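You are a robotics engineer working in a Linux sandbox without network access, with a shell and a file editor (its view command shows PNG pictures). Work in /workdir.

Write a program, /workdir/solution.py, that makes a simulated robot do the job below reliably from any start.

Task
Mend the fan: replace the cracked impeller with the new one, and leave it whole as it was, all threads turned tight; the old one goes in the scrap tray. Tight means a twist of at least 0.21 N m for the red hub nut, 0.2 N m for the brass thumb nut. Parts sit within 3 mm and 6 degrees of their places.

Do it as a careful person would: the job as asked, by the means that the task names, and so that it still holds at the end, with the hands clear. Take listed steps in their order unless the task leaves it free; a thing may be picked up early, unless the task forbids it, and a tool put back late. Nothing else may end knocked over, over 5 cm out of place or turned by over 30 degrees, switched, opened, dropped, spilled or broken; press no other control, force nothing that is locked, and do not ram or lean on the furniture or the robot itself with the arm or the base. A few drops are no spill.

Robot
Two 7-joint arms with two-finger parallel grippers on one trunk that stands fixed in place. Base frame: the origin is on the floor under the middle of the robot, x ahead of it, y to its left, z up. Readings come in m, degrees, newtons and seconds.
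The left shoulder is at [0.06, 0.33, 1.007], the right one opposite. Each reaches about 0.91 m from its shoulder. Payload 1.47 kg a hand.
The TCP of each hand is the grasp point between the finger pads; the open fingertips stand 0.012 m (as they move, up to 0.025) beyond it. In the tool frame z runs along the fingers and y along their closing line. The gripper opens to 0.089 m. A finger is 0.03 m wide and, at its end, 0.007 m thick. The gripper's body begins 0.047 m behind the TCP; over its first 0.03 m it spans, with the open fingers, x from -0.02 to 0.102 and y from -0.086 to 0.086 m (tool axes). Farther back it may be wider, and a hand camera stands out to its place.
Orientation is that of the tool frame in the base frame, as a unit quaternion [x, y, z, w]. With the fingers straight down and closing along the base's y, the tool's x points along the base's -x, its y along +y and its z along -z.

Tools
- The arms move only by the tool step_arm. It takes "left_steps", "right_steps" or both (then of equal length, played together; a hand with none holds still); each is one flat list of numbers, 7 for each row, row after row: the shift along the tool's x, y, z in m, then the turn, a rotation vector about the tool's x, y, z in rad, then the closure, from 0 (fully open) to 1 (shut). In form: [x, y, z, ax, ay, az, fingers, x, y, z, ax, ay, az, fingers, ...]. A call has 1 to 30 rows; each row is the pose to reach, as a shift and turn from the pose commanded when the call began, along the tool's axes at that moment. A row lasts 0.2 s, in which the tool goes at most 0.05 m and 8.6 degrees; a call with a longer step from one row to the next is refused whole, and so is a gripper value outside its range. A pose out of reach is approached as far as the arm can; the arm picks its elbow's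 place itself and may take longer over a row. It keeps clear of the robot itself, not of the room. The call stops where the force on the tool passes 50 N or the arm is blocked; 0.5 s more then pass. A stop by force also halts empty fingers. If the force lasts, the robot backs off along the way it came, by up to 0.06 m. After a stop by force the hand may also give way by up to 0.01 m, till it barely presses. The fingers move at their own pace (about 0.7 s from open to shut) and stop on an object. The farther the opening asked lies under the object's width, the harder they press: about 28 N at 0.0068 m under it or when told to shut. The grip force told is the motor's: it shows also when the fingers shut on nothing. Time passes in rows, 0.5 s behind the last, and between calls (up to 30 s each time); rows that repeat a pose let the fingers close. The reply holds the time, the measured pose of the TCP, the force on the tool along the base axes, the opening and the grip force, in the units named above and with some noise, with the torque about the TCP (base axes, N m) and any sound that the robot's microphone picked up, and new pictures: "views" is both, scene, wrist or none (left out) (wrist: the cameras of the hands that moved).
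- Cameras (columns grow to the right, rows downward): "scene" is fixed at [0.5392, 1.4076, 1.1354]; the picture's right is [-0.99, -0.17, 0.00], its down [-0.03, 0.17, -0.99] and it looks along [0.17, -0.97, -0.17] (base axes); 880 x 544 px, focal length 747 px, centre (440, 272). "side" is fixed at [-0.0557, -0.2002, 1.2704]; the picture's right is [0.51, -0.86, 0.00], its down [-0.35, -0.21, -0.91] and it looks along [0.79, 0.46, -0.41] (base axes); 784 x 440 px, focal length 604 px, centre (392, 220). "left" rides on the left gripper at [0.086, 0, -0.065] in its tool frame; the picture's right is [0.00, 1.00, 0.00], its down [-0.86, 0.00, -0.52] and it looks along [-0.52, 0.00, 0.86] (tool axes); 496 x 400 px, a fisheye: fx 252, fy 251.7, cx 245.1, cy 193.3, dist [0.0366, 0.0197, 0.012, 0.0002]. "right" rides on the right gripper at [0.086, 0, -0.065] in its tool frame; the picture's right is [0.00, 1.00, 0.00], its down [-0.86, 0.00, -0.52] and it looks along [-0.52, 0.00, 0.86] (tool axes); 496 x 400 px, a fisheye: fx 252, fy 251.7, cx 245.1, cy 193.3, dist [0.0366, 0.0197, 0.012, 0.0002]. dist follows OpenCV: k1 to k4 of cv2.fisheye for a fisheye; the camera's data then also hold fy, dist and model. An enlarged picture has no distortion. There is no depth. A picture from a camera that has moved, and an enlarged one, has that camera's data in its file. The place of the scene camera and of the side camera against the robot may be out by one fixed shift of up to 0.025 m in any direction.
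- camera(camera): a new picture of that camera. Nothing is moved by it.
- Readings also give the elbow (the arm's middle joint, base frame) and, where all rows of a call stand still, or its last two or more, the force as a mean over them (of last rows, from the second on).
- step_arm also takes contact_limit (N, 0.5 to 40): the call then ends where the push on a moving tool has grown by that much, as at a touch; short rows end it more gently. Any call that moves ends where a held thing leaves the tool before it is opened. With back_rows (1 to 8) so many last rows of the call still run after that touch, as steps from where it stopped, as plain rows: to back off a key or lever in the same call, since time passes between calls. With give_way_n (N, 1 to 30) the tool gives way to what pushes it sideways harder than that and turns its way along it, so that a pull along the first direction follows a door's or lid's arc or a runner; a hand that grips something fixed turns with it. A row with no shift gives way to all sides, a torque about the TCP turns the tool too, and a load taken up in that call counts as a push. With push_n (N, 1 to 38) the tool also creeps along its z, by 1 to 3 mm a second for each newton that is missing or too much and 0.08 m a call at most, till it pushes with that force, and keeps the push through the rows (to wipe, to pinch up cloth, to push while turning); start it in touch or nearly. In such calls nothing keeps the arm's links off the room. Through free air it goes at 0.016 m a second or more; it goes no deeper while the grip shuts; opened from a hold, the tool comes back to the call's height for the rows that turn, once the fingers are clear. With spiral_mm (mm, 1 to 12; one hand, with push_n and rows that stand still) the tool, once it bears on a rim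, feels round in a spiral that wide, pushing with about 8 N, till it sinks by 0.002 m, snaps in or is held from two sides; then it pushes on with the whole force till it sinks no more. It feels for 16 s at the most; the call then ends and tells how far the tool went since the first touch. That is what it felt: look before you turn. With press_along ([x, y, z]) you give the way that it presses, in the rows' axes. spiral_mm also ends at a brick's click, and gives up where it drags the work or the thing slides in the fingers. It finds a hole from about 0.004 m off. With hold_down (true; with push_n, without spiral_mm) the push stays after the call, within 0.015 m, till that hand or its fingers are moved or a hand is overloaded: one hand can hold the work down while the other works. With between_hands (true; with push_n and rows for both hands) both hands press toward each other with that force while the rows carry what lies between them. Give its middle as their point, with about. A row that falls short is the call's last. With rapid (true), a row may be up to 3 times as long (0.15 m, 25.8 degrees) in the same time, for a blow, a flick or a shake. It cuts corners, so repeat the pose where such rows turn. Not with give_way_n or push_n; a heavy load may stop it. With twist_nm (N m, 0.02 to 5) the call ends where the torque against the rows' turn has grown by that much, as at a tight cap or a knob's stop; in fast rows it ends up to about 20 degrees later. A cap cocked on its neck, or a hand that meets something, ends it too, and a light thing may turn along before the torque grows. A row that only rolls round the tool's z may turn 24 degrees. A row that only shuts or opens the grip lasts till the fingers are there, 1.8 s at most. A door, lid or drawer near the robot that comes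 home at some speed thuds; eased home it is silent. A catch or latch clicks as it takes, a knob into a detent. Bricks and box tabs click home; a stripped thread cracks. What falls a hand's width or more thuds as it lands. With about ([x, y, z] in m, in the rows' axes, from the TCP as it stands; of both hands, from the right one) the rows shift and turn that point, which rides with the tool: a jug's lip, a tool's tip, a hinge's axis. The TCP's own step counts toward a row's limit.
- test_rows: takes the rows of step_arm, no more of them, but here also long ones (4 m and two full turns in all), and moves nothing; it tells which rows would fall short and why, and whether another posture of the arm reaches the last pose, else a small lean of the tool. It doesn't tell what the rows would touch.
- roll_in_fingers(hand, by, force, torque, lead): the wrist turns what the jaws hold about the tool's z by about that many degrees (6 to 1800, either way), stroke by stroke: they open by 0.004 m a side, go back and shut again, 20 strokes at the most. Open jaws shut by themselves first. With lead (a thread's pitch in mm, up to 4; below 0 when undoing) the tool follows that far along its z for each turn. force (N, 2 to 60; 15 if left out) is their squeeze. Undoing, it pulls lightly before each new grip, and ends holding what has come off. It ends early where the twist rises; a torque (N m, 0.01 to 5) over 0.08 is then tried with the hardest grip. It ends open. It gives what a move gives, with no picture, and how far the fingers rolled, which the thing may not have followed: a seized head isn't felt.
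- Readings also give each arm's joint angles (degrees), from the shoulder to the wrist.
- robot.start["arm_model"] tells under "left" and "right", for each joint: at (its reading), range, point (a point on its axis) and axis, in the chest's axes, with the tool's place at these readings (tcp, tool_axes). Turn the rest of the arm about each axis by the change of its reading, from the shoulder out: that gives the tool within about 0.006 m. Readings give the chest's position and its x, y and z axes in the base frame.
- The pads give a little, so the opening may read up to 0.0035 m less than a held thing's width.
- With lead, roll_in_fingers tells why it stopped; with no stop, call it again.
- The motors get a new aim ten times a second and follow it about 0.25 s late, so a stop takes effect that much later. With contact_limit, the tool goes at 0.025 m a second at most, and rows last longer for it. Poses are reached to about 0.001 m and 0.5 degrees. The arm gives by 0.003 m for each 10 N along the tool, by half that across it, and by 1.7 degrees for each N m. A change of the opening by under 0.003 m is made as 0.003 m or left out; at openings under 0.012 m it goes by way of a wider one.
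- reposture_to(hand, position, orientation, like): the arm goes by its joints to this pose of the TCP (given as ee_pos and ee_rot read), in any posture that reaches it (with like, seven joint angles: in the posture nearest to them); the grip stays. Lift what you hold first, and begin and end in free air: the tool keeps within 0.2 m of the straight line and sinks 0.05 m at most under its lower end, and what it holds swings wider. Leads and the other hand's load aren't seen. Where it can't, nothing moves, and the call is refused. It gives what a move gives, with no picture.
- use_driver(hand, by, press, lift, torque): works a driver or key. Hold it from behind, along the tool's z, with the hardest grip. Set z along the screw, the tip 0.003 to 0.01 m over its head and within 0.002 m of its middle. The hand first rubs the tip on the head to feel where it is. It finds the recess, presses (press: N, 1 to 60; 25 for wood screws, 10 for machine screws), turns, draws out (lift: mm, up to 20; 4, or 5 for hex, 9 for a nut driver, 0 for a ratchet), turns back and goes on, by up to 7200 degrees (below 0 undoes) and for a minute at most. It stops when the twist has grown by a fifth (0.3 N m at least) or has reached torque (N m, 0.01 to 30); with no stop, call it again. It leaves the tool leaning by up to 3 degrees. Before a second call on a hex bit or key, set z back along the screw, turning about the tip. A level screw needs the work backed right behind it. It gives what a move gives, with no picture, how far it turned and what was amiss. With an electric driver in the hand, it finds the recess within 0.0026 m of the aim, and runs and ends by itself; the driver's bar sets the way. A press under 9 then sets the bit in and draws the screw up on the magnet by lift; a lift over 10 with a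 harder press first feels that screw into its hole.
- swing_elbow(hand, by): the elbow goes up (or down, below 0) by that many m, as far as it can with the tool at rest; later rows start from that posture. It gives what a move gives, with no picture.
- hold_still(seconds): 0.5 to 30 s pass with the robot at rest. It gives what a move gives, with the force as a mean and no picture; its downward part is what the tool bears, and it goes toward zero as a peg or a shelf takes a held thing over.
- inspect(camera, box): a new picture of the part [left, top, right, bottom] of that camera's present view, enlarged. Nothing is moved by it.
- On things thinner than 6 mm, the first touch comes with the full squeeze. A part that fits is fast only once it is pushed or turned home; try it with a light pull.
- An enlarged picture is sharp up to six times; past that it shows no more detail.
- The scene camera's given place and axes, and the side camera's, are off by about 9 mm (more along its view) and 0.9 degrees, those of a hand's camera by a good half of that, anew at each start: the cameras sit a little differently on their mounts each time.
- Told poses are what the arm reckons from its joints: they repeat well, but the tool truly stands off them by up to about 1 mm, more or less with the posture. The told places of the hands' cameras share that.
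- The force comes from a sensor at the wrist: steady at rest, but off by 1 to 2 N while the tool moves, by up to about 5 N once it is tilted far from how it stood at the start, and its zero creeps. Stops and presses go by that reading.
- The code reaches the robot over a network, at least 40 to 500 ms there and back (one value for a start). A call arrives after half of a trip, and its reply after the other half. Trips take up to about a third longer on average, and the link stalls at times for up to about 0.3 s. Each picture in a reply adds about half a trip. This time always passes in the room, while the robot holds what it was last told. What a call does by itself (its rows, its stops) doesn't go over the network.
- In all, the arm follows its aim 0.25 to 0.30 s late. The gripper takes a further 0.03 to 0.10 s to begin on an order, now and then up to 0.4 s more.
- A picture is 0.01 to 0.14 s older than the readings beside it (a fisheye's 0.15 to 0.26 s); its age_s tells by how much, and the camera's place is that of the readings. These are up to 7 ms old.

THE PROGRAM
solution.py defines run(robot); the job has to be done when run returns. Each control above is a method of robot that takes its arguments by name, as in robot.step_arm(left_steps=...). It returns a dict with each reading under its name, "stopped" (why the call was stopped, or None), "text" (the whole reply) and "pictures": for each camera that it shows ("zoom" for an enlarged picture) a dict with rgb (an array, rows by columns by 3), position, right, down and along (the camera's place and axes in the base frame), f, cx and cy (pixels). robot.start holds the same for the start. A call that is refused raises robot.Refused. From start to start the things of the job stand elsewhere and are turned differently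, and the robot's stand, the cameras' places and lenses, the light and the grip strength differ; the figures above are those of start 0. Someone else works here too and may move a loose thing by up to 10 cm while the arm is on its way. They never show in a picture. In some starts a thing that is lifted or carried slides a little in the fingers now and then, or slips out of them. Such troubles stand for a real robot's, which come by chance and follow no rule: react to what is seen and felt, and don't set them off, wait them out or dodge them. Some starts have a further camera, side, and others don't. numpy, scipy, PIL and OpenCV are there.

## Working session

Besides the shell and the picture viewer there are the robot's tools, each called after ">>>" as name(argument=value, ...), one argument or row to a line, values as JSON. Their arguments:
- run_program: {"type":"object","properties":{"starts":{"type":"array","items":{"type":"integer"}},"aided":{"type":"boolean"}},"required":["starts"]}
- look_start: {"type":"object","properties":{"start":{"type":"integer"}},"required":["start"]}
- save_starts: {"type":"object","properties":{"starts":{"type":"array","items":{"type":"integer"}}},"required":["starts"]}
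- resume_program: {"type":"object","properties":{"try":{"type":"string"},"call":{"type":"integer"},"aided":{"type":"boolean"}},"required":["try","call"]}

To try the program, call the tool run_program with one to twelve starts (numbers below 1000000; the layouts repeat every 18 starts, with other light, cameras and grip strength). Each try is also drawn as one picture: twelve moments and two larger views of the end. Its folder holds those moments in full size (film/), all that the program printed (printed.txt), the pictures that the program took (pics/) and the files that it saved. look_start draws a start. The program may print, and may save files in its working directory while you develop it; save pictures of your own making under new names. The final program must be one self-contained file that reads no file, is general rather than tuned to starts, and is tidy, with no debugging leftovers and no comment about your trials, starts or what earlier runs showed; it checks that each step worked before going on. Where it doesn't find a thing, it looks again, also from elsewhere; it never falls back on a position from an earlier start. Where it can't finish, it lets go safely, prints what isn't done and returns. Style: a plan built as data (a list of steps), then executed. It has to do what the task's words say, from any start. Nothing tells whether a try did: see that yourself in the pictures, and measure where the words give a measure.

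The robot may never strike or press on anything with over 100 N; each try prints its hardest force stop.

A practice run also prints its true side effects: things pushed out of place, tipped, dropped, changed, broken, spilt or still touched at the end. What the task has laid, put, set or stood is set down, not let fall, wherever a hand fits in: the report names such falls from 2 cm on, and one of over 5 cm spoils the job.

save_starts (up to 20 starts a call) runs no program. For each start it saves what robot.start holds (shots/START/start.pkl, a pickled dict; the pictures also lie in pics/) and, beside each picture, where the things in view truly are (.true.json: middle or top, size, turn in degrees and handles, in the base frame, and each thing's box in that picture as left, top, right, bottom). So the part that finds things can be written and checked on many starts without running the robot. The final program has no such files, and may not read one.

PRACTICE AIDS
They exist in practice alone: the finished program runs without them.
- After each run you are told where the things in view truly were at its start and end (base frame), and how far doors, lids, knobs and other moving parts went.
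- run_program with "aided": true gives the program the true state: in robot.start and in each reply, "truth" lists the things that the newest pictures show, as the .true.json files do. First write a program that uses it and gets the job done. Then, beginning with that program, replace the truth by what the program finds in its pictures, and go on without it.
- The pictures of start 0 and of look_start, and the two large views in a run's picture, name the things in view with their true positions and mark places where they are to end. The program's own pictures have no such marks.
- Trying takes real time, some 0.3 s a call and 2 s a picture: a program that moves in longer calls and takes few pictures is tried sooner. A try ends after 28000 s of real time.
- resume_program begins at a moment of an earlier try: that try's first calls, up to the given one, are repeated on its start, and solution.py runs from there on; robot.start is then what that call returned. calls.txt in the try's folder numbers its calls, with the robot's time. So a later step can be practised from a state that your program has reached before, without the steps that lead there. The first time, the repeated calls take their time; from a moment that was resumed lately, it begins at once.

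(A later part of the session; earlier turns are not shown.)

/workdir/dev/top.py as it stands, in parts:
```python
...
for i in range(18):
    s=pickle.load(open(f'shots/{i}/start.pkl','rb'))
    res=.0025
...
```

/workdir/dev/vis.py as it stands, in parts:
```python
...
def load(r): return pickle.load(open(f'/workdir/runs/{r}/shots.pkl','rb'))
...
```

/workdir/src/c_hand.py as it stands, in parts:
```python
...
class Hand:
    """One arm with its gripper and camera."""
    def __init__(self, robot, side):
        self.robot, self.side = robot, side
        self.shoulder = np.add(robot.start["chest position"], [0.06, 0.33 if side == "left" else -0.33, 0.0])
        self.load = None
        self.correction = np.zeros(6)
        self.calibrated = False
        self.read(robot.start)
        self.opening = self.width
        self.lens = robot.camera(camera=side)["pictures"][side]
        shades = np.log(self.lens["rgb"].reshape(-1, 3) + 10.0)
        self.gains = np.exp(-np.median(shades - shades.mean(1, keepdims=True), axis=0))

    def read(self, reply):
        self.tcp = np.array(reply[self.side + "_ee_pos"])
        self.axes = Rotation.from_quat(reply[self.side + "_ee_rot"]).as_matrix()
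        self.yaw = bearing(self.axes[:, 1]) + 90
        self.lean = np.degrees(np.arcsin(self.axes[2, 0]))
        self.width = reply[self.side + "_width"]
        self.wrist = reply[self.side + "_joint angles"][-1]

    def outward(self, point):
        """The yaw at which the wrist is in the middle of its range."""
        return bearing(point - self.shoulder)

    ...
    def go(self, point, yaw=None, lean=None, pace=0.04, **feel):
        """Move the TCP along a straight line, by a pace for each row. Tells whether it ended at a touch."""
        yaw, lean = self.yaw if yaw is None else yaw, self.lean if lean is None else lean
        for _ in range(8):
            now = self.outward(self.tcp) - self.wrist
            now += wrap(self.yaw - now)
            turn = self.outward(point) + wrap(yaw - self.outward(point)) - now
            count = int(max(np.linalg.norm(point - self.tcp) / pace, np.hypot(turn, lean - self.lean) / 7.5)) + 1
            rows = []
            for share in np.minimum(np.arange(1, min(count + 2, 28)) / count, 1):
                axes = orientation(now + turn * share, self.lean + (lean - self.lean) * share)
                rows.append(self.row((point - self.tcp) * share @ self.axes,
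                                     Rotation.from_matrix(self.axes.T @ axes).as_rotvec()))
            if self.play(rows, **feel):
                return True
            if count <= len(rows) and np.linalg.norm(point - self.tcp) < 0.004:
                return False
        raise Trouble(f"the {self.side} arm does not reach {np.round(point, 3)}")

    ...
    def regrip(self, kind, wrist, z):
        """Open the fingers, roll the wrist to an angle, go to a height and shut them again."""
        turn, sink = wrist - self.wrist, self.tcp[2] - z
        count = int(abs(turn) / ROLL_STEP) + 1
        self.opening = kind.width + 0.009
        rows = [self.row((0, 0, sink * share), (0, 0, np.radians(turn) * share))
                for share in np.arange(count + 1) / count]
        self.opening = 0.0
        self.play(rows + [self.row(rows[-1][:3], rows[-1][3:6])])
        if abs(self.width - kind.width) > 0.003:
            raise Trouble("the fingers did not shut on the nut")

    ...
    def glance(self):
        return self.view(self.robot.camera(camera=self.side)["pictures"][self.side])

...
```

>>> run_program(
  starts=[0,1,2,3,4,6,7,8,11,12,13,14],
)

```text
start 0: the program crashed; ended at 14 s after 11 calls; force stops 0; side effects: none; picture: runs/010_start0/film.png
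truly, at the start (base frame, m): fan motor middle [0.667, 0.301, 0.806], turned -47.0 degrees; new impeller middle [0.599, 0.026, 0.754], turned -100.0 degrees; fan guard middle [0.673, 0.307, 0.866], turned -47.0 degrees; red hub nut middle [0.667, 0.301, 0.835], turned -47.0 degrees; brass thumb nut middle [0.729, 0.358, 0.867], turned -47.0 degrees; brass thumb nut middle [0.587, 0.326, 0.867], turned -47.0 degrees; brass thumb nut middle [0.685, 0.219, 0.867], turned -47.0 degrees; cracked impeller middle [0.667, 0.301, 0.814], turned -47.0 degrees; scrap top [0.786, -0.045, 0.744], turned -90.0 degrees; scrap tray middle [0.786, -0.045, 0.755], turned -90.0 degrees
truly, at the end (base frame, m): fan motor middle [0.667, 0.301, 0.806], turned -47.0 degrees; new impeller middle [0.599, 0.026, 0.754], turned -100.0 degrees; fan guard middle [0.673, 0.307, 0.866], turned -47.0 degrees; red hub nut middle [0.667, 0.301, 0.835], turned -47.0 degrees; brass thumb nut middle [0.729, 0.358, 0.867], turned -47.0 degrees; brass thumb nut middle [0.587, 0.326, 0.867], turned -47.0 degrees; brass thumb nut middle [0.685, 0.219, 0.867], turned -47.0 degrees; cracked impeller middle [0.667, 0.301, 0.814], turned -47.0 degrees; scrap top [0.786, -0.045, 0.744], turned -90.0 degrees
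Traceback (most recent call last):
  File "solution.py", line 586, in run
    L.go(np.array([.5,y,1.12]),0.,25.)
    ~~~~^^^^^^^^^^^^^^^^^^^^^^^^^^^^^^
  File "solution.py", line 440, in go
    raise Trouble(f"the {self.side} arm does not reach {np.round(point, 3)}")
<run_path>.Trouble: the left arm does not reach [0.5  0.55 1.12]

start 1: the program crashed; ended at 16 s after 11 calls; force stops 0; side effects: none; picture: runs/010_start1/film.png
truly, at the start (base frame, m): fan motor middle [0.689, 0.177, 0.806], turned -103.0 degrees; new impeller middle [0.546, -0.194, 0.754], turned -110.0 degrees; fan guard middle [0.697, 0.175, 0.866], turned -103.0 degrees; red hub nut middle [0.689, 0.177, 0.835], turned -103.0 degrees; brass thumb nut middle [0.771, 0.158, 0.867], turned -103.0 degrees; brass thumb nut middle [0.664, 0.257, 0.867], turned -103.0 degrees; brass thumb nut middle [0.632, 0.115, 0.867], turned -103.0 degrees; cracked impeller middle [0.689, 0.177, 0.814], turned -103.0 degrees; scrap top [0.736, -0.145, 0.744], turned -90.0 degrees; scrap tray middle [0.736, -0.145, 0.755], turned -90.0 degrees
truly, at the end (base frame, m): fan motor middle [0.689, 0.177, 0.806], turned -103.0 degrees; new impeller middle [0.546, -0.194, 0.754], turned -110.0 degrees; fan guard middle [0.697, 0.175, 0.866], turned -103.0 degrees; red hub nut middle [0.689, 0.177, 0.835], turned -103.0 degrees; brass thumb nut middle [0.771, 0.158, 0.867], turned -103.0 degrees; brass thumb nut middle [0.664, 0.257, 0.867], turned -103.0 degrees; brass thumb nut middle [0.632, 0.115, 0.867], turned -103.0 degrees; cracked impeller middle [0.689, 0.177, 0.814], turned -103.0 degrees; scrap top [0.736, -0.145, 0.744], turned -90.0 degrees; yellow lead middle [0.582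, -0.54, 0.743]
Traceback (most recent call last):
  File "solution.py", line 586, in run
    L.go(np.array([.5,y,1.12]),0.,25.)
    ~~~~^^^^^^^^^^^^^^^^^^^^^^^^^^^^^^
  File "solution.py", line 440, in go
    raise Trouble(f"the {self.side} arm does not reach {np.round(point, 3)}")
<run_path>.Trouble: the left arm does not reach [0.5  0.55 1.12]

start 2: the program crashed; ended at 13 s after 11 calls; force stops 0; side effects: none; picture: runs/010_start2/film.png
truly, at the start (base frame, m): fan motor middle [0.63, 0.061, 0.806], turned -137.0 degrees; new impeller middle [0.492, -0.209, 0.754], turned -5.0 degrees; fan guard middle [0.636, 0.054, 0.866], turned -137.0 degrees; red hub nut middle [0.63, 0.061, 0.835], turned -137.0 degrees; brass thumb nut middle [0.688, -0.001, 0.867], turned -137.0 degrees; brass thumb nut middle [0.655, 0.141, 0.867], turned -137.0 degrees; brass thumb nut middle [0.548, 0.042, 0.867], turned -137.0 degrees; cracked impeller middle [0.63, 0.061, 0.814], turned -137.0 degrees; scrap top [0.686, -0.245, 0.744], turned -90.0 degrees
truly, at the end (base frame, m): fan motor middle [0.63, 0.061, 0.806], turned -137.0 degrees; new impeller middle [0.492, -0.209, 0.754], turned -5.0 degrees; fan guard middle [0.636, 0.054, 0.866], turned -137.0 degrees; red hub nut middle [0.63, 0.061, 0.835], turned -137.0 degrees; brass thumb nut middle [0.688, -0.001, 0.867], turned -137.0 degrees; brass thumb nut middle [0.655, 0.141, 0.867], turned -137.0 degrees; brass thumb nut middle [0.548, 0.042, 0.867], turned -137.0 degrees; cracked impeller middle [0.63, 0.061, 0.814], turned -137.0 degrees; scrap top [0.686, -0.245, 0.744], turned -90.0 degrees
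Traceback (most recent call last):
  File "solution.py", line 586, in run
    L.go(np.array([.5,y,1.12]),0.,25.)
    ~~~~^^^^^^^^^^^^^^^^^^^^^^^^^^^^^^
  File "solution.py", line 440, in go
    raise Trouble(f"the {self.side} arm does not reach {np.round(point, 3)}")
<run_path>.Trouble: the left arm does not reach [0.5  0.55 1.12]

start 3: the program crashed; ended at 15 s after 11 calls; force stops 0; side effects: none; picture: runs/010_start3/film.png
truly, at the start (base frame, m): fan motor middle [0.593, 0.296, 0.806], turned -31.0 degrees; new impeller middle [0.49, 0.002, 0.754], turned 26.0 degrees; fan guard middle [0.597, 0.303, 0.866], turned -31.0 degrees; red hub nut middle [0.593, 0.296, 0.835], turned -31.0 degrees; brass thumb nut middle [0.636, 0.368, 0.867], turned -31.0 degrees; brass thumb nut middle [0.509, 0.298, 0.867], turned -31.0 degrees; brass thumb nut middle [0.633, 0.222, 0.867], turned -31.0 degrees; cracked impeller middle [0.592, 0.296, 0.814], turned -31.0 degrees; scrap top [0.716, -0.043, 0.744], turned 131.0 degrees
truly, at the end (base frame, m): fan motor middle [0.593, 0.296, 0.806], turned -31.0 degrees; new impeller middle [0.49, 0.002, 0.754], turned 26.0 degrees; fan guard middle [0.597, 0.303, 0.866], turned -31.0 degrees; red hub nut middle [0.593, 0.296, 0.835], turned -31.0 degrees; brass thumb nut middle [0.636, 0.368, 0.867], turned -31.0 degrees; brass thumb nut middle [0.509, 0.298, 0.867], turned -31.0 degrees; brass thumb nut middle [0.633, 0.222, 0.867], turned -31.0 degrees; cracked impeller middle [0.592, 0.296, 0.814], turned -31.0 degrees; scrap top [0.716, -0.043, 0.744], turned 131.0 degrees; yellow lead middle [0.532, -0.54, 0.743]
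Traceback (most recent call last):
  File "solution.py", line 586, in run
    L.go(np.array([.5,y,1.12]),0.,25.)
    ~~~~^^^^^^^^^^^^^^^^^^^^^^^^^^^^^^
  File "solution.py", line 440, in go
    raise Trouble(f"the {self.side} arm does not reach {np.round(point, 3)}")
<run_path>.Trouble: the left arm does not reach [0.5  0.55 1.12]

start 4: the program crashed; ended at 16 s after 11 calls; force stops 0; side effects: none; picture: runs/010_start4/film.png
truly, at the start (base frame, m): fan motor middle [0.704, 0.178, 0.806], turned -103.0 degrees; new impeller middle [0.488, 0.097, 0.754], turned 65.0 degrees; fan guard middle [0.713, 0.176, 0.866], turned -103.0 degrees; red hub nut middle [0.704, 0.178, 0.835], turned -103.0 degrees; brass thumb nut middle [0.786, 0.16, 0.867], turned -103.0 degrees; brass thumb nut middle [0.679, 0.258, 0.867], turned -103.0 degrees; brass thumb nut middle [0.647, 0.116, 0.867], turned -103.0 degrees; cracked impeller middle [0.704, 0.178, 0.814], turned -103.0 degrees; scrap top [0.578, -0.136, 0.744], turned 24.0 degrees; scrap tray middle [0.578, -0.136, 0.755], turned 24.0 degrees
truly, at the end (base frame, m): fan motor middle [0.704, 0.178, 0.806], turned -103.0 degrees; new impeller middle [0.488, 0.097, 0.754], turned 65.0 degrees; fan guard middle [0.713, 0.176, 0.866], turned -103.0 degrees; red hub nut middle [0.704, 0.178, 0.835], turned -103.0 degrees; brass thumb nut middle [0.786, 0.16, 0.867], turned -103.0 degrees; brass thumb nut middle [0.679, 0.258, 0.867], turned -103.0 degrees; brass thumb nut middle [0.647, 0.116, 0.867], turned -103.0 degrees; cracked impeller middle [0.704, 0.178, 0.814], turned -103.0 degrees; scrap top [0.578, -0.136, 0.744], turned 24.0 degrees; yellow lead middle [0.532, -0.49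, 0.743]
Traceback (most recent call last):
  File "solution.py", line 586, in run
    L.go(np.array([.5,y,1.12]),0.,25.)
    ~~~~^^^^^^^^^^^^^^^^^^^^^^^^^^^^^^
  File "solution.py", line 440, in go
    raise Trouble(f"the {self.side} arm does not reach {np.round(point, 3)}")
<run_path>.Trouble: the left arm does not reach [0.5  0.55 1.12]

start 6: the program crashed; ended at 13 s after 11 calls; force stops 0; side effects: none; picture: runs/010_start6/film.png
truly, at the start (base frame, m): fan motor middle [0.59, 0.348, 0.806], turned -107.0 degrees; new impeller middle [0.452, 0.12, 0.754], turned 164.0 degrees; fan guard middle [0.599, 0.345, 0.866], turned -107.0 degrees; red hub nut middle [0.59, 0.348, 0.835], turned -107.0 degrees; brass thumb nut middle [0.671, 0.323, 0.867], turned -107.0 degrees; brass thumb nut middle [0.572, 0.43, 0.867], turned -107.0 degrees; brass thumb nut middle [0.529, 0.291, 0.867], turned -107.0 degrees; cracked impeller middle [0.591, 0.348, 0.814], turned -107.0 degrees; scrap top [0.636, -0.095, 0.744], turned -90.0 degrees; scrap tray middle [0.636, -0.095, 0.755], turned -90.0 degrees
truly, at the end (base frame, m): fan motor middle [0.59, 0.348, 0.806], turned -107.0 degrees; new impeller middle [0.452, 0.12, 0.754], turned 164.0 degrees; fan guard middle [0.599, 0.345, 0.866], turned -107.0 degrees; red hub nut middle [0.59, 0.348, 0.835], turned -107.0 degrees; brass thumb nut middle [0.671, 0.323, 0.867], turned -107.0 degrees; brass thumb nut middle [0.572, 0.43, 0.867], turned -107.0 degrees; brass thumb nut middle [0.529, 0.291, 0.867], turned -107.0 degrees; cracked impeller middle [0.591, 0.348, 0.814], turned -107.0 degrees; scrap top [0.636, -0.095, 0.744], turned -90.0 degrees; yellow lead middle [0.482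, -0.49, 0.743]; yellow plug middle [0.61, -0.46, 0.748], turned -90.0 degrees
Traceback (most recent call last):
  File "solution.py", line 586, in run
    L.go(np.array([.5,y,1.12]),0.,25.)
    ~~~~^^^^^^^^^^^^^^^^^^^^^^^^^^^^^^
  File "solution.py", line 440, in go
    raise Trouble(f"the {self.side} arm does not reach {np.round(point, 3)}")
<run_path>.Trouble: the left arm does not reach [0.5  0.55 1.12]

start 7: the program crashed; ended at 13 s after 11 calls; force stops 0; side effects: none; picture: runs/010_start7/film.png
truly, at the start (base frame, m): fan motor middle [0.654, 0.142, 0.806], turned -98.0 degrees; new impeller middle [0.541, -0.157, 0.754], turned 30.0 degrees; fan guard middle [0.663, 0.141, 0.866], turned -98.0 degrees; red hub nut middle [0.654, 0.142, 0.835], turned -98.0 degrees; brass thumb nut middle [0.737, 0.13, 0.867], turned -98.0 degrees; brass thumb nut middle [0.623, 0.22, 0.867], turned -98.0 degrees; brass thumb nut middle [0.602, 0.076, 0.867], turned -98.0 degrees; cracked impeller middle [0.654, 0.143, 0.814], turned -98.0 degrees; scrap top [0.736, -0.095, 0.744], turned -90.0 degrees
truly, at the end (base frame, m): fan motor middle [0.654, 0.142, 0.806], turned -98.0 degrees; new impeller middle [0.541, -0.157, 0.754], turned 30.0 degrees; fan guard middle [0.663, 0.141, 0.866], turned -98.0 degrees; red hub nut middle [0.654, 0.142, 0.835], turned -98.0 degrees; brass thumb nut middle [0.737, 0.13, 0.867], turned -98.0 degrees; brass thumb nut middle [0.623, 0.22, 0.867], turned -98.0 degrees; brass thumb nut middle [0.602, 0.076, 0.867], turned -98.0 degrees; cracked impeller middle [0.654, 0.143, 0.814], turned -98.0 degrees; scrap top [0.736, -0.095, 0.744], turned -90.0 degrees; yellow lead middle [0.582, -0.49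, 0.743]
Traceback (most recent call last):
  File "solution.py", line 586, in run
    L.go(np.array([.5,y,1.12]),0.,25.)
    ~~~~^^^^^^^^^^^^^^^^^^^^^^^^^^^^^^
  File "solution.py", line 440, in go
    raise Trouble(f"the {self.side} arm does not reach {np.round(point, 3)}")
<run_path>.Trouble: the left arm does not reach [0.5  0.55 1.12]

start 8: the program crashed; ended at 14 s after 11 calls; force stops 0; side effects: none; picture: runs/010_start8/film.png
truly, at the start (base frame, m): fan motor middle [0.48, 0.031, 0.806], turned -109.0 degrees; new impeller middle [0.356, -0.231, 0.754], turned -58.0 degrees; fan guard middle [0.488, 0.029, 0.866], turned -109.0 degrees; red hub nut middle [0.48, 0.031, 0.835], turned -109.0 degrees; brass thumb nut middle [0.56, 0.004, 0.867], turned -109.0 degrees; brass thumb nut middle [0.464, 0.114, 0.867], turned -109.0 degrees; brass thumb nut middle [0.417, -0.024, 0.867], turned -109.0 degrees; cracked impeller middle [0.48, 0.032, 0.814], turned -109.0 degrees; scrap top [0.586, -0.195, 0.744], turned -90.0 degrees; scrap tray middle [0.586, -0.195, 0.755], turned -90.0 degrees; leaflet middle [0.75, 0.141, 0.873], turned -99.0 degrees
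truly, at the end (base frame, m): fan motor middle [0.48, 0.031, 0.806], turned -109.0 degrees; new impeller middle [0.356, -0.231, 0.754], turned -58.0 degrees; fan guard middle [0.488, 0.029, 0.866], turned -109.0 degrees; red hub nut middle [0.48, 0.031, 0.835], turned -109.0 degrees; brass thumb nut middle [0.56, 0.004, 0.867], turned -109.0 degrees; brass thumb nut middle [0.464, 0.114, 0.867], turned -109.0 degrees; brass thumb nut middle [0.417, -0.024, 0.867], turned -109.0 degrees; cracked impeller middle [0.48, 0.032, 0.814], turned -109.0 degrees; scrap top [0.586, -0.195, 0.744], turned -90.0 degrees; yellow lead middle [0.432, -0.59, 0.743]; leaflet middle [0.75, 0.141, 0.873], turned -99.0 degrees; yellow plug middle [0.56, -0.56, 0.748], turned -90.0 degrees
Traceback (most recent call last):
  File "solution.py", line 586, in run
    L.go(np.array([.5,y,1.12]),0.,25.)
    ~~~~^^^^^^^^^^^^^^^^^^^^^^^^^^^^^^
  File "solution.py", line 440, in go
    raise Trouble(f"the {self.side} arm does not reach {np.round(point, 3)}")
<run_path>.Trouble: the left arm does not reach [0.5  0.55 1.12]

start 11: the program crashed; ended at 13 s after 11 calls; force stops 0; side effects: none; picture: runs/010_start11/film.png
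truly, at the start (base frame, m): fan motor middle [0.615, 0.264, 0.806], turned -64.0 degrees; new impeller middle [0.447, 0.028, 0.754], turned -121.0 degrees; fan guard middle [0.623, 0.267, 0.866], turned -64.0 degrees; red hub nut middle [0.615, 0.264, 0.835], turned -64.0 degrees; brass thumb nut middle [0.691, 0.301, 0.867], turned -64.0 degrees; brass thumb nut middle [0.545, 0.31, 0.867], turned -64.0 degrees; brass thumb nut middle [0.61, 0.18, 0.867], turned -64.0 degrees; cracked impeller middle [0.615, 0.264, 0.814], turned -64.0 degrees; scrap top [0.647, -0.054, 0.744], turned -86.0 degrees; scrap tray middle [0.647, -0.054, 0.755], turned -86.0 degrees
truly, at the end (base frame, m): fan motor middle [0.615, 0.264, 0.806], turned -64.0 degrees; new impeller middle [0.447, 0.028, 0.754], turned -121.0 degrees; fan guard middle [0.623, 0.267, 0.866], turned -64.0 degrees; red hub nut middle [0.615, 0.264, 0.835], turned -64.0 degrees; brass thumb nut middle [0.691, 0.301, 0.867], turned -64.0 degrees; brass thumb nut middle [0.545, 0.31, 0.867], turned -64.0 degrees; brass thumb nut middle [0.61, 0.18, 0.867], turned -64.0 degrees; cracked impeller middle [0.615, 0.264, 0.814], turned -64.0 degrees; scrap top [0.647, -0.054, 0.744], turned -86.0 degrees; yellow lead middle [0.482, -0.54, 0.743]
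Traceback (most recent call last):
  File "solution.py", line 586, in run
    L.go(np.array([.5,y,1.12]),0.,25.)
    ~~~~^^^^^^^^^^^^^^^^^^^^^^^^^^^^^^
  File "solution.py", line 440, in go
    raise Trouble(f"the {self.side} arm does not reach {np.round(point, 3)}")
<run_path>.Trouble: the left arm does not reach [0.5  0.55 1.12]

start 12: the program crashed; ended at 16 s after 11 calls; force stops 0; side effects: none; picture: runs/010_start12/film.png
truly, at the start (base frame, m): fan motor middle [0.69, 0.063, 0.806], turned -97.0 degrees; new impeller middle [0.537, -0.244, 0.754], turned -43.0 degrees; fan guard middle [0.699, 0.062, 0.866], turned -97.0 degrees; red hub nut middle [0.69, 0.063, 0.835], turned -97.0 degrees; brass thumb nut middle [0.773, 0.053, 0.867], turned -97.0 degrees; brass thumb nut middle [0.657, 0.14, 0.867], turned -97.0 degrees; brass thumb nut middle [0.64, -0.004, 0.867], turned -97.0 degrees; cracked impeller middle [0.69, 0.064, 0.814], turned -97.0 degrees; scrap top [0.736, -0.245, 0.744], turned -90.0 degrees; scrap tray middle [0.736, -0.245, 0.755], turned -90.0 degrees
truly, at the end (base frame, m): fan motor middle [0.69, 0.063, 0.806], turned -97.0 degrees; new impeller middle [0.537, -0.244, 0.754], turned -43.0 degrees; fan guard middle [0.699, 0.062, 0.866], turned -97.0 degrees; red hub nut middle [0.69, 0.063, 0.835], turned -97.0 degrees; brass thumb nut middle [0.773, 0.053, 0.867], turned -97.0 degrees; brass thumb nut middle [0.657, 0.14, 0.867], turned -97.0 degrees; brass thumb nut middle [0.64, -0.004, 0.867], turned -97.0 degrees; cracked impeller middle [0.69, 0.064, 0.814], turned -97.0 degrees; scrap top [0.736, -0.245, 0.744], turned -90.0 degrees
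Traceback (most recent call last):
  File "solution.py", line 586, in run
    L.go(np.array([.5,y,1.12]),0.,25.)
    ~~~~^^^^^^^^^^^^^^^^^^^^^^^^^^^^^^
  File "solution.py", line 440, in go
    raise Trouble(f"the {self.side} arm does not reach {np.round(point, 3)}")
<run_path>.Trouble: the left arm does not reach [0.5  0.55 1.12]

start 13: the program crashed; ended at 12 s after 11 calls; force stops 0; side effects: none; picture: runs/010_start13/film.png
truly, at the start (base frame, m): fan motor middle [0.656, 0.119, 0.806], turned -65.0 degrees; new impeller middle [0.462, -0.161, 0.754], turned 65.0 degrees; fan guard middle [0.664, 0.122, 0.866], turned -65.0 degrees; red hub nut middle [0.656, 0.119, 0.835], turned -65.0 degrees; brass thumb nut middle [0.732, 0.154, 0.867], turned -65.0 degrees; brass thumb nut middle [0.587, 0.167, 0.867], turned -65.0 degrees; brass thumb nut middle [0.649, 0.035, 0.867], turned -65.0 degrees; cracked impeller middle [0.656, 0.119, 0.814], turned -65.0 degrees; scrap top [0.686, -0.245, 0.744], turned -90.0 degrees
truly, at the end (base frame, m): fan motor middle [0.656, 0.119, 0.806], turned -65.0 degrees; new impeller middle [0.462, -0.161, 0.754], turned 65.0 degrees; fan guard middle [0.664, 0.122, 0.866], turned -65.0 degrees; red hub nut middle [0.656, 0.119, 0.835], turned -65.0 degrees; brass thumb nut middle [0.732, 0.154, 0.867], turned -65.0 degrees; brass thumb nut middle [0.587, 0.167, 0.867], turned -65.0 degrees; brass thumb nut middle [0.649, 0.035, 0.867], turned -65.0 degrees; cracked impeller middle [0.656, 0.119, 0.814], turned -65.0 degrees; scrap top [0.686, -0.245, 0.744], turned -90.0 degrees
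Traceback (most recent call last):
  File "solution.py", line 586, in run
    L.go(np.array([.5,y,1.12]),0.,25.)
    ~~~~^^^^^^^^^^^^^^^^^^^^^^^^^^^^^^
  File "solution.py", line 440, in go
    raise Trouble(f"the {self.side} arm does not reach {np.round(point, 3)}")
<run_path>.Trouble: the left arm does not reach [0.5  0.55 1.12]

start 14: the program crashed; ended at 13 s after 11 calls; force stops 0; side effects: none; picture: runs/010_start14/film.png
truly, at the start (base frame, m): fan motor middle [0.616, 0.125, 0.806], turned -138.0 degrees; new impeller middle [0.507, -0.1, 0.754], turned -2.0 degrees; fan guard middle [0.621, 0.119, 0.866], turned -138.0 degrees; red hub nut middle [0.616, 0.125, 0.835], turned -138.0 degrees; brass thumb nut middle [0.672, 0.063, 0.867], turned -138.0 degrees; brass thumb nut middle [0.641, 0.205, 0.867], turned -138.0 degrees; brass thumb nut middle [0.533, 0.108, 0.867], turned -138.0 degrees; cracked impeller middle [0.616, 0.126, 0.814], turned -138.0 degrees; scrap top [0.461, -0.296, 0.744], turned -16.0 degrees; scrap tray middle [0.461, -0.296, 0.755], turned -16.0 degrees
truly, at the end (base frame, m): fan motor middle [0.616, 0.125, 0.806], turned -138.0 degrees; new impeller middle [0.507, -0.1, 0.754], turned -2.0 degrees; fan guard middle [0.621, 0.119, 0.866], turned -138.0 degrees; red hub nut middle [0.616, 0.125, 0.835], turned -138.0 degrees; brass thumb nut middle [0.672, 0.063, 0.867], turned -138.0 degrees; brass thumb nut middle [0.641, 0.205, 0.867], turned -138.0 degrees; brass thumb nut middle [0.533, 0.108, 0.867], turned -138.0 degrees; cracked impeller middle [0.616, 0.126, 0.814], turned -138.0 degrees; scrap top [0.461, -0.296, 0.744], turned -16.0 degrees; scrap tray middle [0.461, -0.296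, 0.755], turned -16.0 degrees; yellow lead middle [0.482, -0.64, 0.743]
Traceback (most recent call last):
  File "solution.py", line 586, in run
    L.go(np.array([.5,y,1.12]),0.,25.)
    ~~~~^^^^^^^^^^^^^^^^^^^^^^^^^^^^^^
  File "solution.py", line 440, in go
    raise Trouble(f"the {self.side} arm does not reach {np.round(point, 3)}")
<run_path>.Trouble: the left arm does not reach [0.5  0.55 1.12]
```

```bash
cd /workdir && ls runs/010_start0 runs/010_start0/pics && cut -c1-420 runs/010_start0/calls.txt
```

```text
runs/010_start0:
calls.txt
film
film.png
pics
printed.txt
solution.py
survey.pkl

runs/010_start0/pics:
000_left.json
000_left.png
000_right.json
000_right.png
000_scene.json
000_scene.png
000_side.json
000_side.png
001_left.json
001_left.png
002_right.json
002_right.png
1 0.2 s camera
2 0.5 s camera
3 4.4 s step_arm
4 7.2 s step_arm
5 8.2 s step_arm
6 9.1 s step_arm
7 10.1 s step_arm
8 11.1 s step_arm
9 12.0 s step_arm
10 13.0 s step_arm
11 14.0 s step_arm
```

View /workdir/runs/010_start0/film.png

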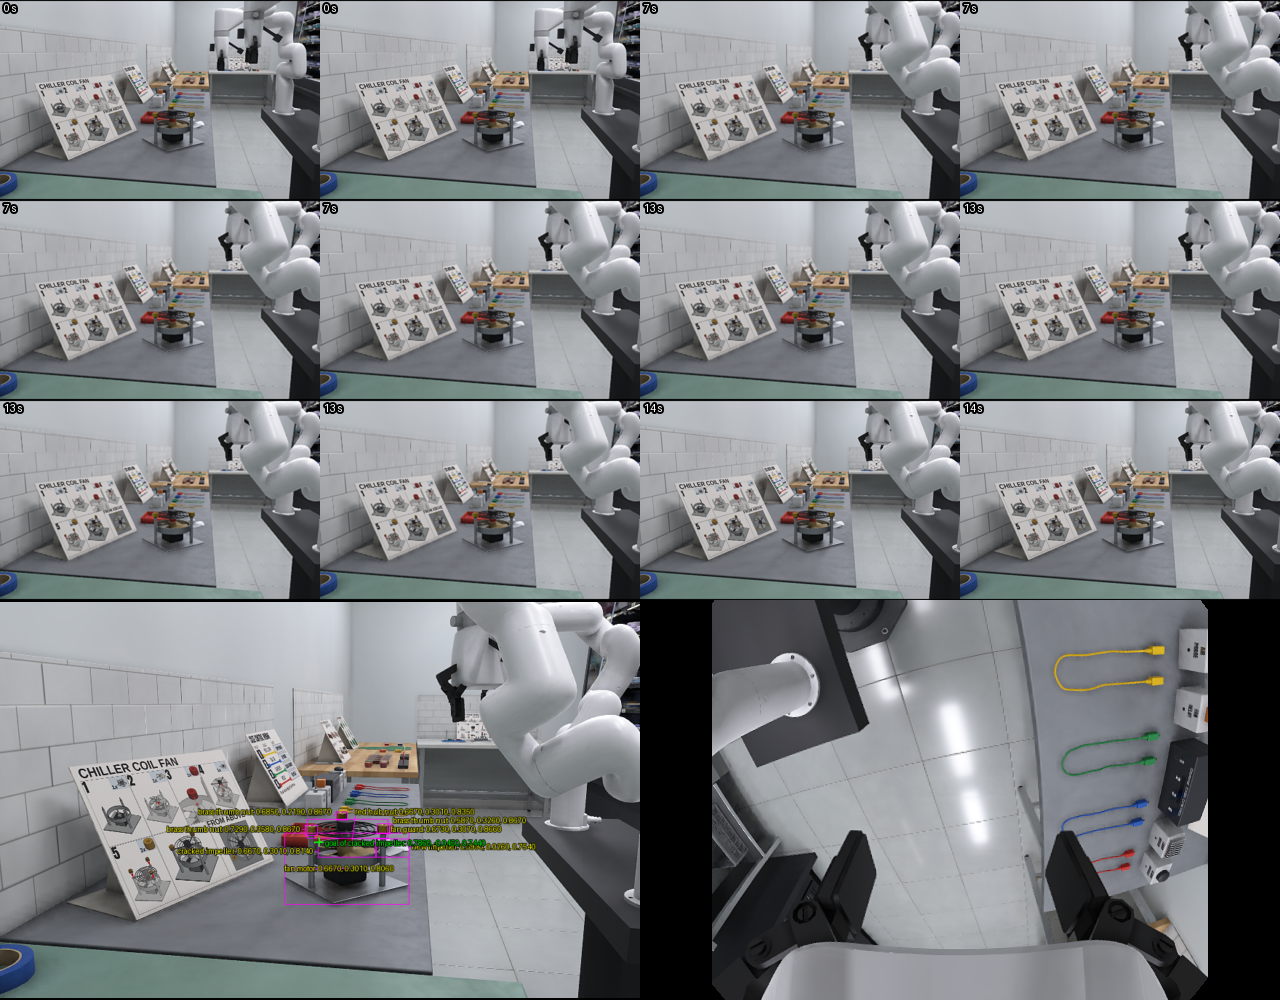

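```bash
cd /workdir && cat > dev/s1.py <<'E'
import pickle
_play=Hand.play
def play(self,rows,**k):
    r=_play(self,rows,**k);print(self.side,len(rows),self.tcp,round(self.yaw,1),round(self.lean,1),self.last[self.side+'_joint angles'],[l for l in self.last['text'].split('\n') if not l.startswith(('left_','right_','chest','time','right j','left j'))]);return r
Hand.play=play
_read=Hand.read
def read(self,r): self.last=r;_read(self,r)
Hand.read=read
def run(robot):
    L,R=Hand(robot,'left'),Hand(robot,'right');out=[]
    try:
        p=np.array([.36,-.46,1.12]);R.go(p,R.outward(p)+np.clip(-R.wrist,-100,100),0.)
        for y in(.55,.33,.11,-.11):
            L.go(np.array([.5,y,1.12]),0.,25.)
            v=L.glance();out.append(dict(pic=v.picture,origin=v.origin,axes=v.axes,gains=L.gains))
    except Trouble as e: print(e)
    pickle.dump(out,open('survey.pkl','wb'))
E
cat src/a_head.py src/b_vision.py src/c_hand.py dev/s1.py > solution.py
```

```text
(no output)
```

>>> run_program(
  starts=[0],
)

```text
start 0: the program ran to its end; ended at 14 s after 11 calls; force stops 0; side effects: none; picture: runs/011_start0/film.png
truly, at the start (base frame, m): fan motor middle [0.667, 0.301, 0.806], turned -47.0 degrees; new impeller middle [0.599, 0.026, 0.754], turned -100.0 degrees; fan guard middle [0.673, 0.307, 0.866], turned -47.0 degrees; red hub nut middle [0.667, 0.301, 0.835], turned -47.0 degrees; brass thumb nut middle [0.729, 0.358, 0.867], turned -47.0 degrees; brass thumb nut middle [0.587, 0.326, 0.867], turned -47.0 degrees; brass thumb nut middle [0.685, 0.219, 0.867], turned -47.0 degrees; cracked impeller middle [0.667, 0.301, 0.814], turned -47.0 degrees; scrap top [0.786, -0.045, 0.744], turned -90.0 degrees; scrap tray middle [0.786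, -0.045, 0.755], turned -90.0 degrees
truly, at the end (base frame, m): fan motor middle [0.667, 0.301, 0.806], turned -47.0 degrees; new impeller middle [0.599, 0.026, 0.754], turned -100.0 degrees; fan guard middle [0.673, 0.307, 0.866], turned -47.0 degrees; red hub nut middle [0.667, 0.301, 0.835], turned -47.0 degrees; brass thumb nut middle [0.729, 0.358, 0.867], turned -47.0 degrees; brass thumb nut middle [0.587, 0.326, 0.867], turned -47.0 degrees; brass thumb nut middle [0.685, 0.219, 0.867], turned -47.0 degrees; cracked impeller middle [0.667, 0.301, 0.814], turned -47.0 degrees; scrap top [0.786, -0.045, 0.744], turned -90.0 degrees
right 15 [ 0.3598 -0.461   1.1204] 76.5 0.2 [-4.4, -28.8, -13.7, 117.8, -6.4, 90.7, -93.0] []
left 26 [0.4109 0.3804 1.0959] 116.5 8.8 [130.3, -90.9, -30.2, 105.0, -66.5, 155.8, -175.5] ["left hand out of reach, approached as far as the arm can: row 10 (row 10: the arm would meet the robot's body; short by 0.014 m and 9.0 degrees)"]
left 17 [0.4107 0.3805 1.096 ] 116.6 8.8 [130.3, -90.9, -30.2, 105.0, -66.5, 155.8, -175.5] ["left hand out of reach, approached as far as the arm can: row 1 (row 1: the arm would meet the robot's body; short by 0.012 m and 7.0 degrees)"]
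left 17 [0.4107 0.3805 1.096 ] 116.6 8.8 [130.3, -90.9, -30.2, 105.0, -66.5, 155.8, -175.5] ["left hand out of reach, approached as far as the arm can: row 1 (row 1: the arm would meet the robot's body; short by 0.012 m and 7.0 degrees)"]
left 17 [0.4107 0.3805 1.096 ] 116.6 8.8 [130.3, -90.9, -30.2, 105.0, -66.5, 155.8, -175.5] ["left hand out of reach, approached as far as the arm can: row 1 (row 1: the arm would meet the robot's body; short by 0.012 m and 7.0 degrees)"]
left 17 [0.4107 0.3805 1.096 ] 116.6 8.8 [130.3, -90.9, -30.2, 105.0, -66.5, 155.8, -175.5] ["left hand out of reach, approached as far as the arm can: row 1 (row 1: the arm would meet the robot's body; short by 0.012 m and 7.0 degrees)"]
left 17 [0.4107 0.3805 1.096 ] 116.6 8.8 [130.3, -90.9, -30.2, 105.0, -66.5, 155.8, -175.5] ["left hand out of reach, approached as far as the arm can: row 1 (row 1: the arm would meet the robot's body; short by 0.012 m and 7.0 degrees)"]
left 17 [0.4107 0.3805 1.096 ] 116.6 8.8 [130.3, -90.9, -30.2, 105.0, -66.5, 155.8, -175.5] ["left hand out of reach, approached as far as the arm can: row 1 (row 1: the arm would meet the robot's body; short by 0.012 m and 7.0 degrees)"]
left 17 [0.4107 0.3805 1.096 ] 116.6 8.8 [130.3, -90.9, -30.2, 105.0, -66.5, 155.8, -175.5] ["left hand out of reach, approached as far as the arm can: row 1 (row 1: the arm would meet the robot's body; short by 0.012 m and 7.0 degrees)"]
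the left arm does not reach [0.5  0.55 1.12]
```

```bash
cd /workdir && python - <<'E'
import pickle
for i in (0,3):
  s=pickle.load(open(f'shots/{i}/start.pkl','rb'))
  for h in('left','right'): print(s['arm_model'][h]['axis'][-1],s['arm_model'][h]['tool_axes'])
import re
p='src/c_hand.py';t=open(p).read()
t=t.replace('''        self.load = None
        self.correction''','''        model = robot.start["arm_model"][side]
        self.wrist_sense = -np.sign(np.dot(model["axis"][-1], model["tool_axes"][2]))
        self.load = None
        self.correction''')
t=t.replace('''self.wrist = reply[self.side + "_joint angles"][-1]''','''self.wrist = reply[self.side + "_joint angles"][-1] * self.wrist_sense      # grows with the yaw''')
t=t.replace("now = self.outward(self.tcp) - self.wrist","now = self.outward(self.tcp) + self.wrist")
t=t.replace("turn, sink = wrist - self.wrist, self.tcp[2] - z","turn, sink = self.wrist - wrist, self.tcp[2] - z")
open(p,'w').write(t)
E
sed -i 's/R.outward(p)+np.clip(-R.wrist,-100,100)/R.outward(p)/' dev/s1.py
cat src/a_head.py src/b_vision.py src/c_hand.py dev/s1.py > solution.py
```

```text
[-0.0004, -0.001, 1.0] [[-1.0, -0.0012, -0.0004], [-0.0012, 1.0, 0.001], [0.0004, 0.001, -1.0]]
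[-0.0004, -0.0012, -1.0] [[-1.0, 0.0014, 0.0004], [0.0014, 1.0, -0.0012], [-0.0004, -0.0012, -1.0]]
[0.0008, -0.0017, 1.0] [[-1.0, -0.0003, 0.0008], [-0.0003, 1.0, 0.0017], [-0.0008, 0.0017, -1.0]]
[0.0001, -0.0002, -1.0] [[-1.0, 0.0, -0.0001], [0.0, 1.0, -0.0002], [0.0001, -0.0002, -1.0]]
```

>>> run_program(
  starts=[0,3],
)

```text
start 0: the program ran to its end; ended at 22 s after 12 calls; force stops 0; side effects: none; picture: runs/012_start0/film.png
truly, at the start (base frame, m): fan motor middle [0.667, 0.301, 0.806], turned -47.0 degrees; new impeller middle [0.599, 0.026, 0.754], turned -100.0 degrees; fan guard middle [0.673, 0.307, 0.866], turned -47.0 degrees; red hub nut middle [0.667, 0.301, 0.835], turned -47.0 degrees; brass thumb nut middle [0.729, 0.358, 0.867], turned -47.0 degrees; brass thumb nut middle [0.587, 0.326, 0.867], turned -47.0 degrees; brass thumb nut middle [0.685, 0.219, 0.867], turned -47.0 degrees; cracked impeller middle [0.667, 0.301, 0.814], turned -47.0 degrees; scrap top [0.786, -0.045, 0.744], turned -90.0 degrees; scrap tray middle [0.786, -0.045, 0.755], turned -90.0 degrees
truly, at the end (base frame, m): fan motor middle [0.667, 0.301, 0.806], turned -47.0 degrees; new impeller middle [0.599, 0.026, 0.754], turned -100.0 degrees; fan guard middle [0.673, 0.307, 0.866], turned -47.0 degrees; red hub nut middle [0.667, 0.301, 0.835], turned -47.0 degrees; brass thumb nut middle [0.729, 0.358, 0.867], turned -47.0 degrees; brass thumb nut middle [0.587, 0.326, 0.867], turned -47.0 degrees; brass thumb nut middle [0.685, 0.219, 0.867], turned -47.0 degrees; cracked impeller middle [0.667, 0.301, 0.814], turned -47.0 degrees; scrap top [0.786, -0.045, 0.744], turned -90.0 degrees
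right 27 [ 0.3637 -0.4436  1.1175] -16.4 0.2 [-15.7, -28.9, -3.4, 119.3, -1.6, 89.5, -2.3] []
right 2 [ 0.3606 -0.4602  1.1195] -23.1 -0.1 [-17.7, -28.0, -4.3, 118.2, -1.7, 89.9, 1.6] []
left 26 [0.5001 0.5494 1.1198] -0.1 25.0 [23.9, -22.3, -46.3, 114.8, -7.3, 57.7, -20.9] []
left 7 [0.5001 0.3299 1.1202] -0.1 25.0 [24.7, -28.3, -19.4, 125.8, -13.6, 56.7, 10.5] []
left 7 [0.501  0.1097 1.1205] -0.1 25.0 [29.4, -13.9, 2.0, 114.4, -14.4, 58.7, 36.6] []
left 7 [ 0.501  -0.1096  1.1205] 0.2 25.1 [40.1, 16.8, 14.6, 77.6, -25.3, 72.1, 58.7] []

start 3: the program ran to its end; ended at 22 s after 12 calls; force stops 0; side effects: none; picture: runs/012_start3/film.png
truly, at the start (base frame, m): fan motor middle [0.593, 0.296, 0.806], turned -31.0 degrees; new impeller middle [0.49, 0.002, 0.754], turned 26.0 degrees; fan guard middle [0.597, 0.303, 0.866], turned -31.0 degrees; red hub nut middle [0.593, 0.296, 0.835], turned -31.0 degrees; brass thumb nut middle [0.636, 0.368, 0.867], turned -31.0 degrees; brass thumb nut middle [0.509, 0.298, 0.867], turned -31.0 degrees; brass thumb nut middle [0.633, 0.222, 0.867], turned -31.0 degrees; cracked impeller middle [0.592, 0.296, 0.814], turned -31.0 degrees; scrap top [0.716, -0.043, 0.744], turned 131.0 degrees
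truly, at the end (base frame, m): fan motor middle [0.593, 0.296, 0.806], turned -31.0 degrees; new impeller middle [0.49, 0.002, 0.754], turned 26.0 degrees; fan guard middle [0.597, 0.303, 0.866], turned -31.0 degrees; red hub nut middle [0.593, 0.296, 0.835], turned -31.0 degrees; brass thumb nut middle [0.636, 0.368, 0.867], turned -31.0 degrees; brass thumb nut middle [0.509, 0.298, 0.867], turned -31.0 degrees; brass thumb nut middle [0.633, 0.222, 0.867], turned -31.0 degrees; cracked impeller middle [0.592, 0.296, 0.814], turned -31.0 degrees; scrap top [0.716, -0.043, 0.744], turned 131.0 degrees; yellow lead middle [0.532, -0.54, 0.743]; scrap tray middle [0.716, -0.043, 0.755], turned 131.0 degrees
right 27 [ 0.3615 -0.4437  1.1204] -16.4 -0.0 [-7.6, -29.5, -9.3, 118.8, -4.4, 90.4, 0.7] []
right 2 [ 0.3601 -0.4593  1.1198] -23.1 0.1 [-9.6, -28.8, -9.7, 118.3, -4.8, 90.0, 5.0] []
left 26 [0.5004 0.5497 1.1191] -0.1 25.0 [-27.8, -14.1, -3.5, 114.7, 14.0, 58.5, -36.6] []
left 7 [0.4999 0.3296 1.1208] -0.1 25.1 [-22.9, -28.2, 18.0, 125.8, 12.7, 56.5, -9.8] []
left 7 [0.5015 0.1102 1.1204] 0.1 25.1 [-23.0, -21.6, 45.7, 114.7, 6.5, 57.5, 21.5] []
left 7 [ 0.5005 -0.1094  1.1199] 0.0 24.8 [7.4, 28.2, 63.8, 75.2, -48.1, 82.2, 68.9] []
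```

```bash
cd /workdir && sed -i '/^_play/,/^Hand.read/d' dev/s1.py && cat src/a_head.py src/b_vision.py src/c_hand.py dev/s1.py > solution.py && cat dev/s1.py
```

```text
import pickle
def run(robot):
    L,R=Hand(robot,'left'),Hand(robot,'right');out=[]
    try:
        p=np.array([.36,-.46,1.12]);R.go(p,R.outward(p),0.)
        for y in(.55,.33,.11,-.11):
            L.go(np.array([.5,y,1.12]),0.,25.)
            v=L.glance();out.append(dict(pic=v.picture,origin=v.origin,axes=v.axes,gains=L.gains))
    except Trouble as e: print(e)
    pickle.dump(out,open('survey.pkl','wb'))
```

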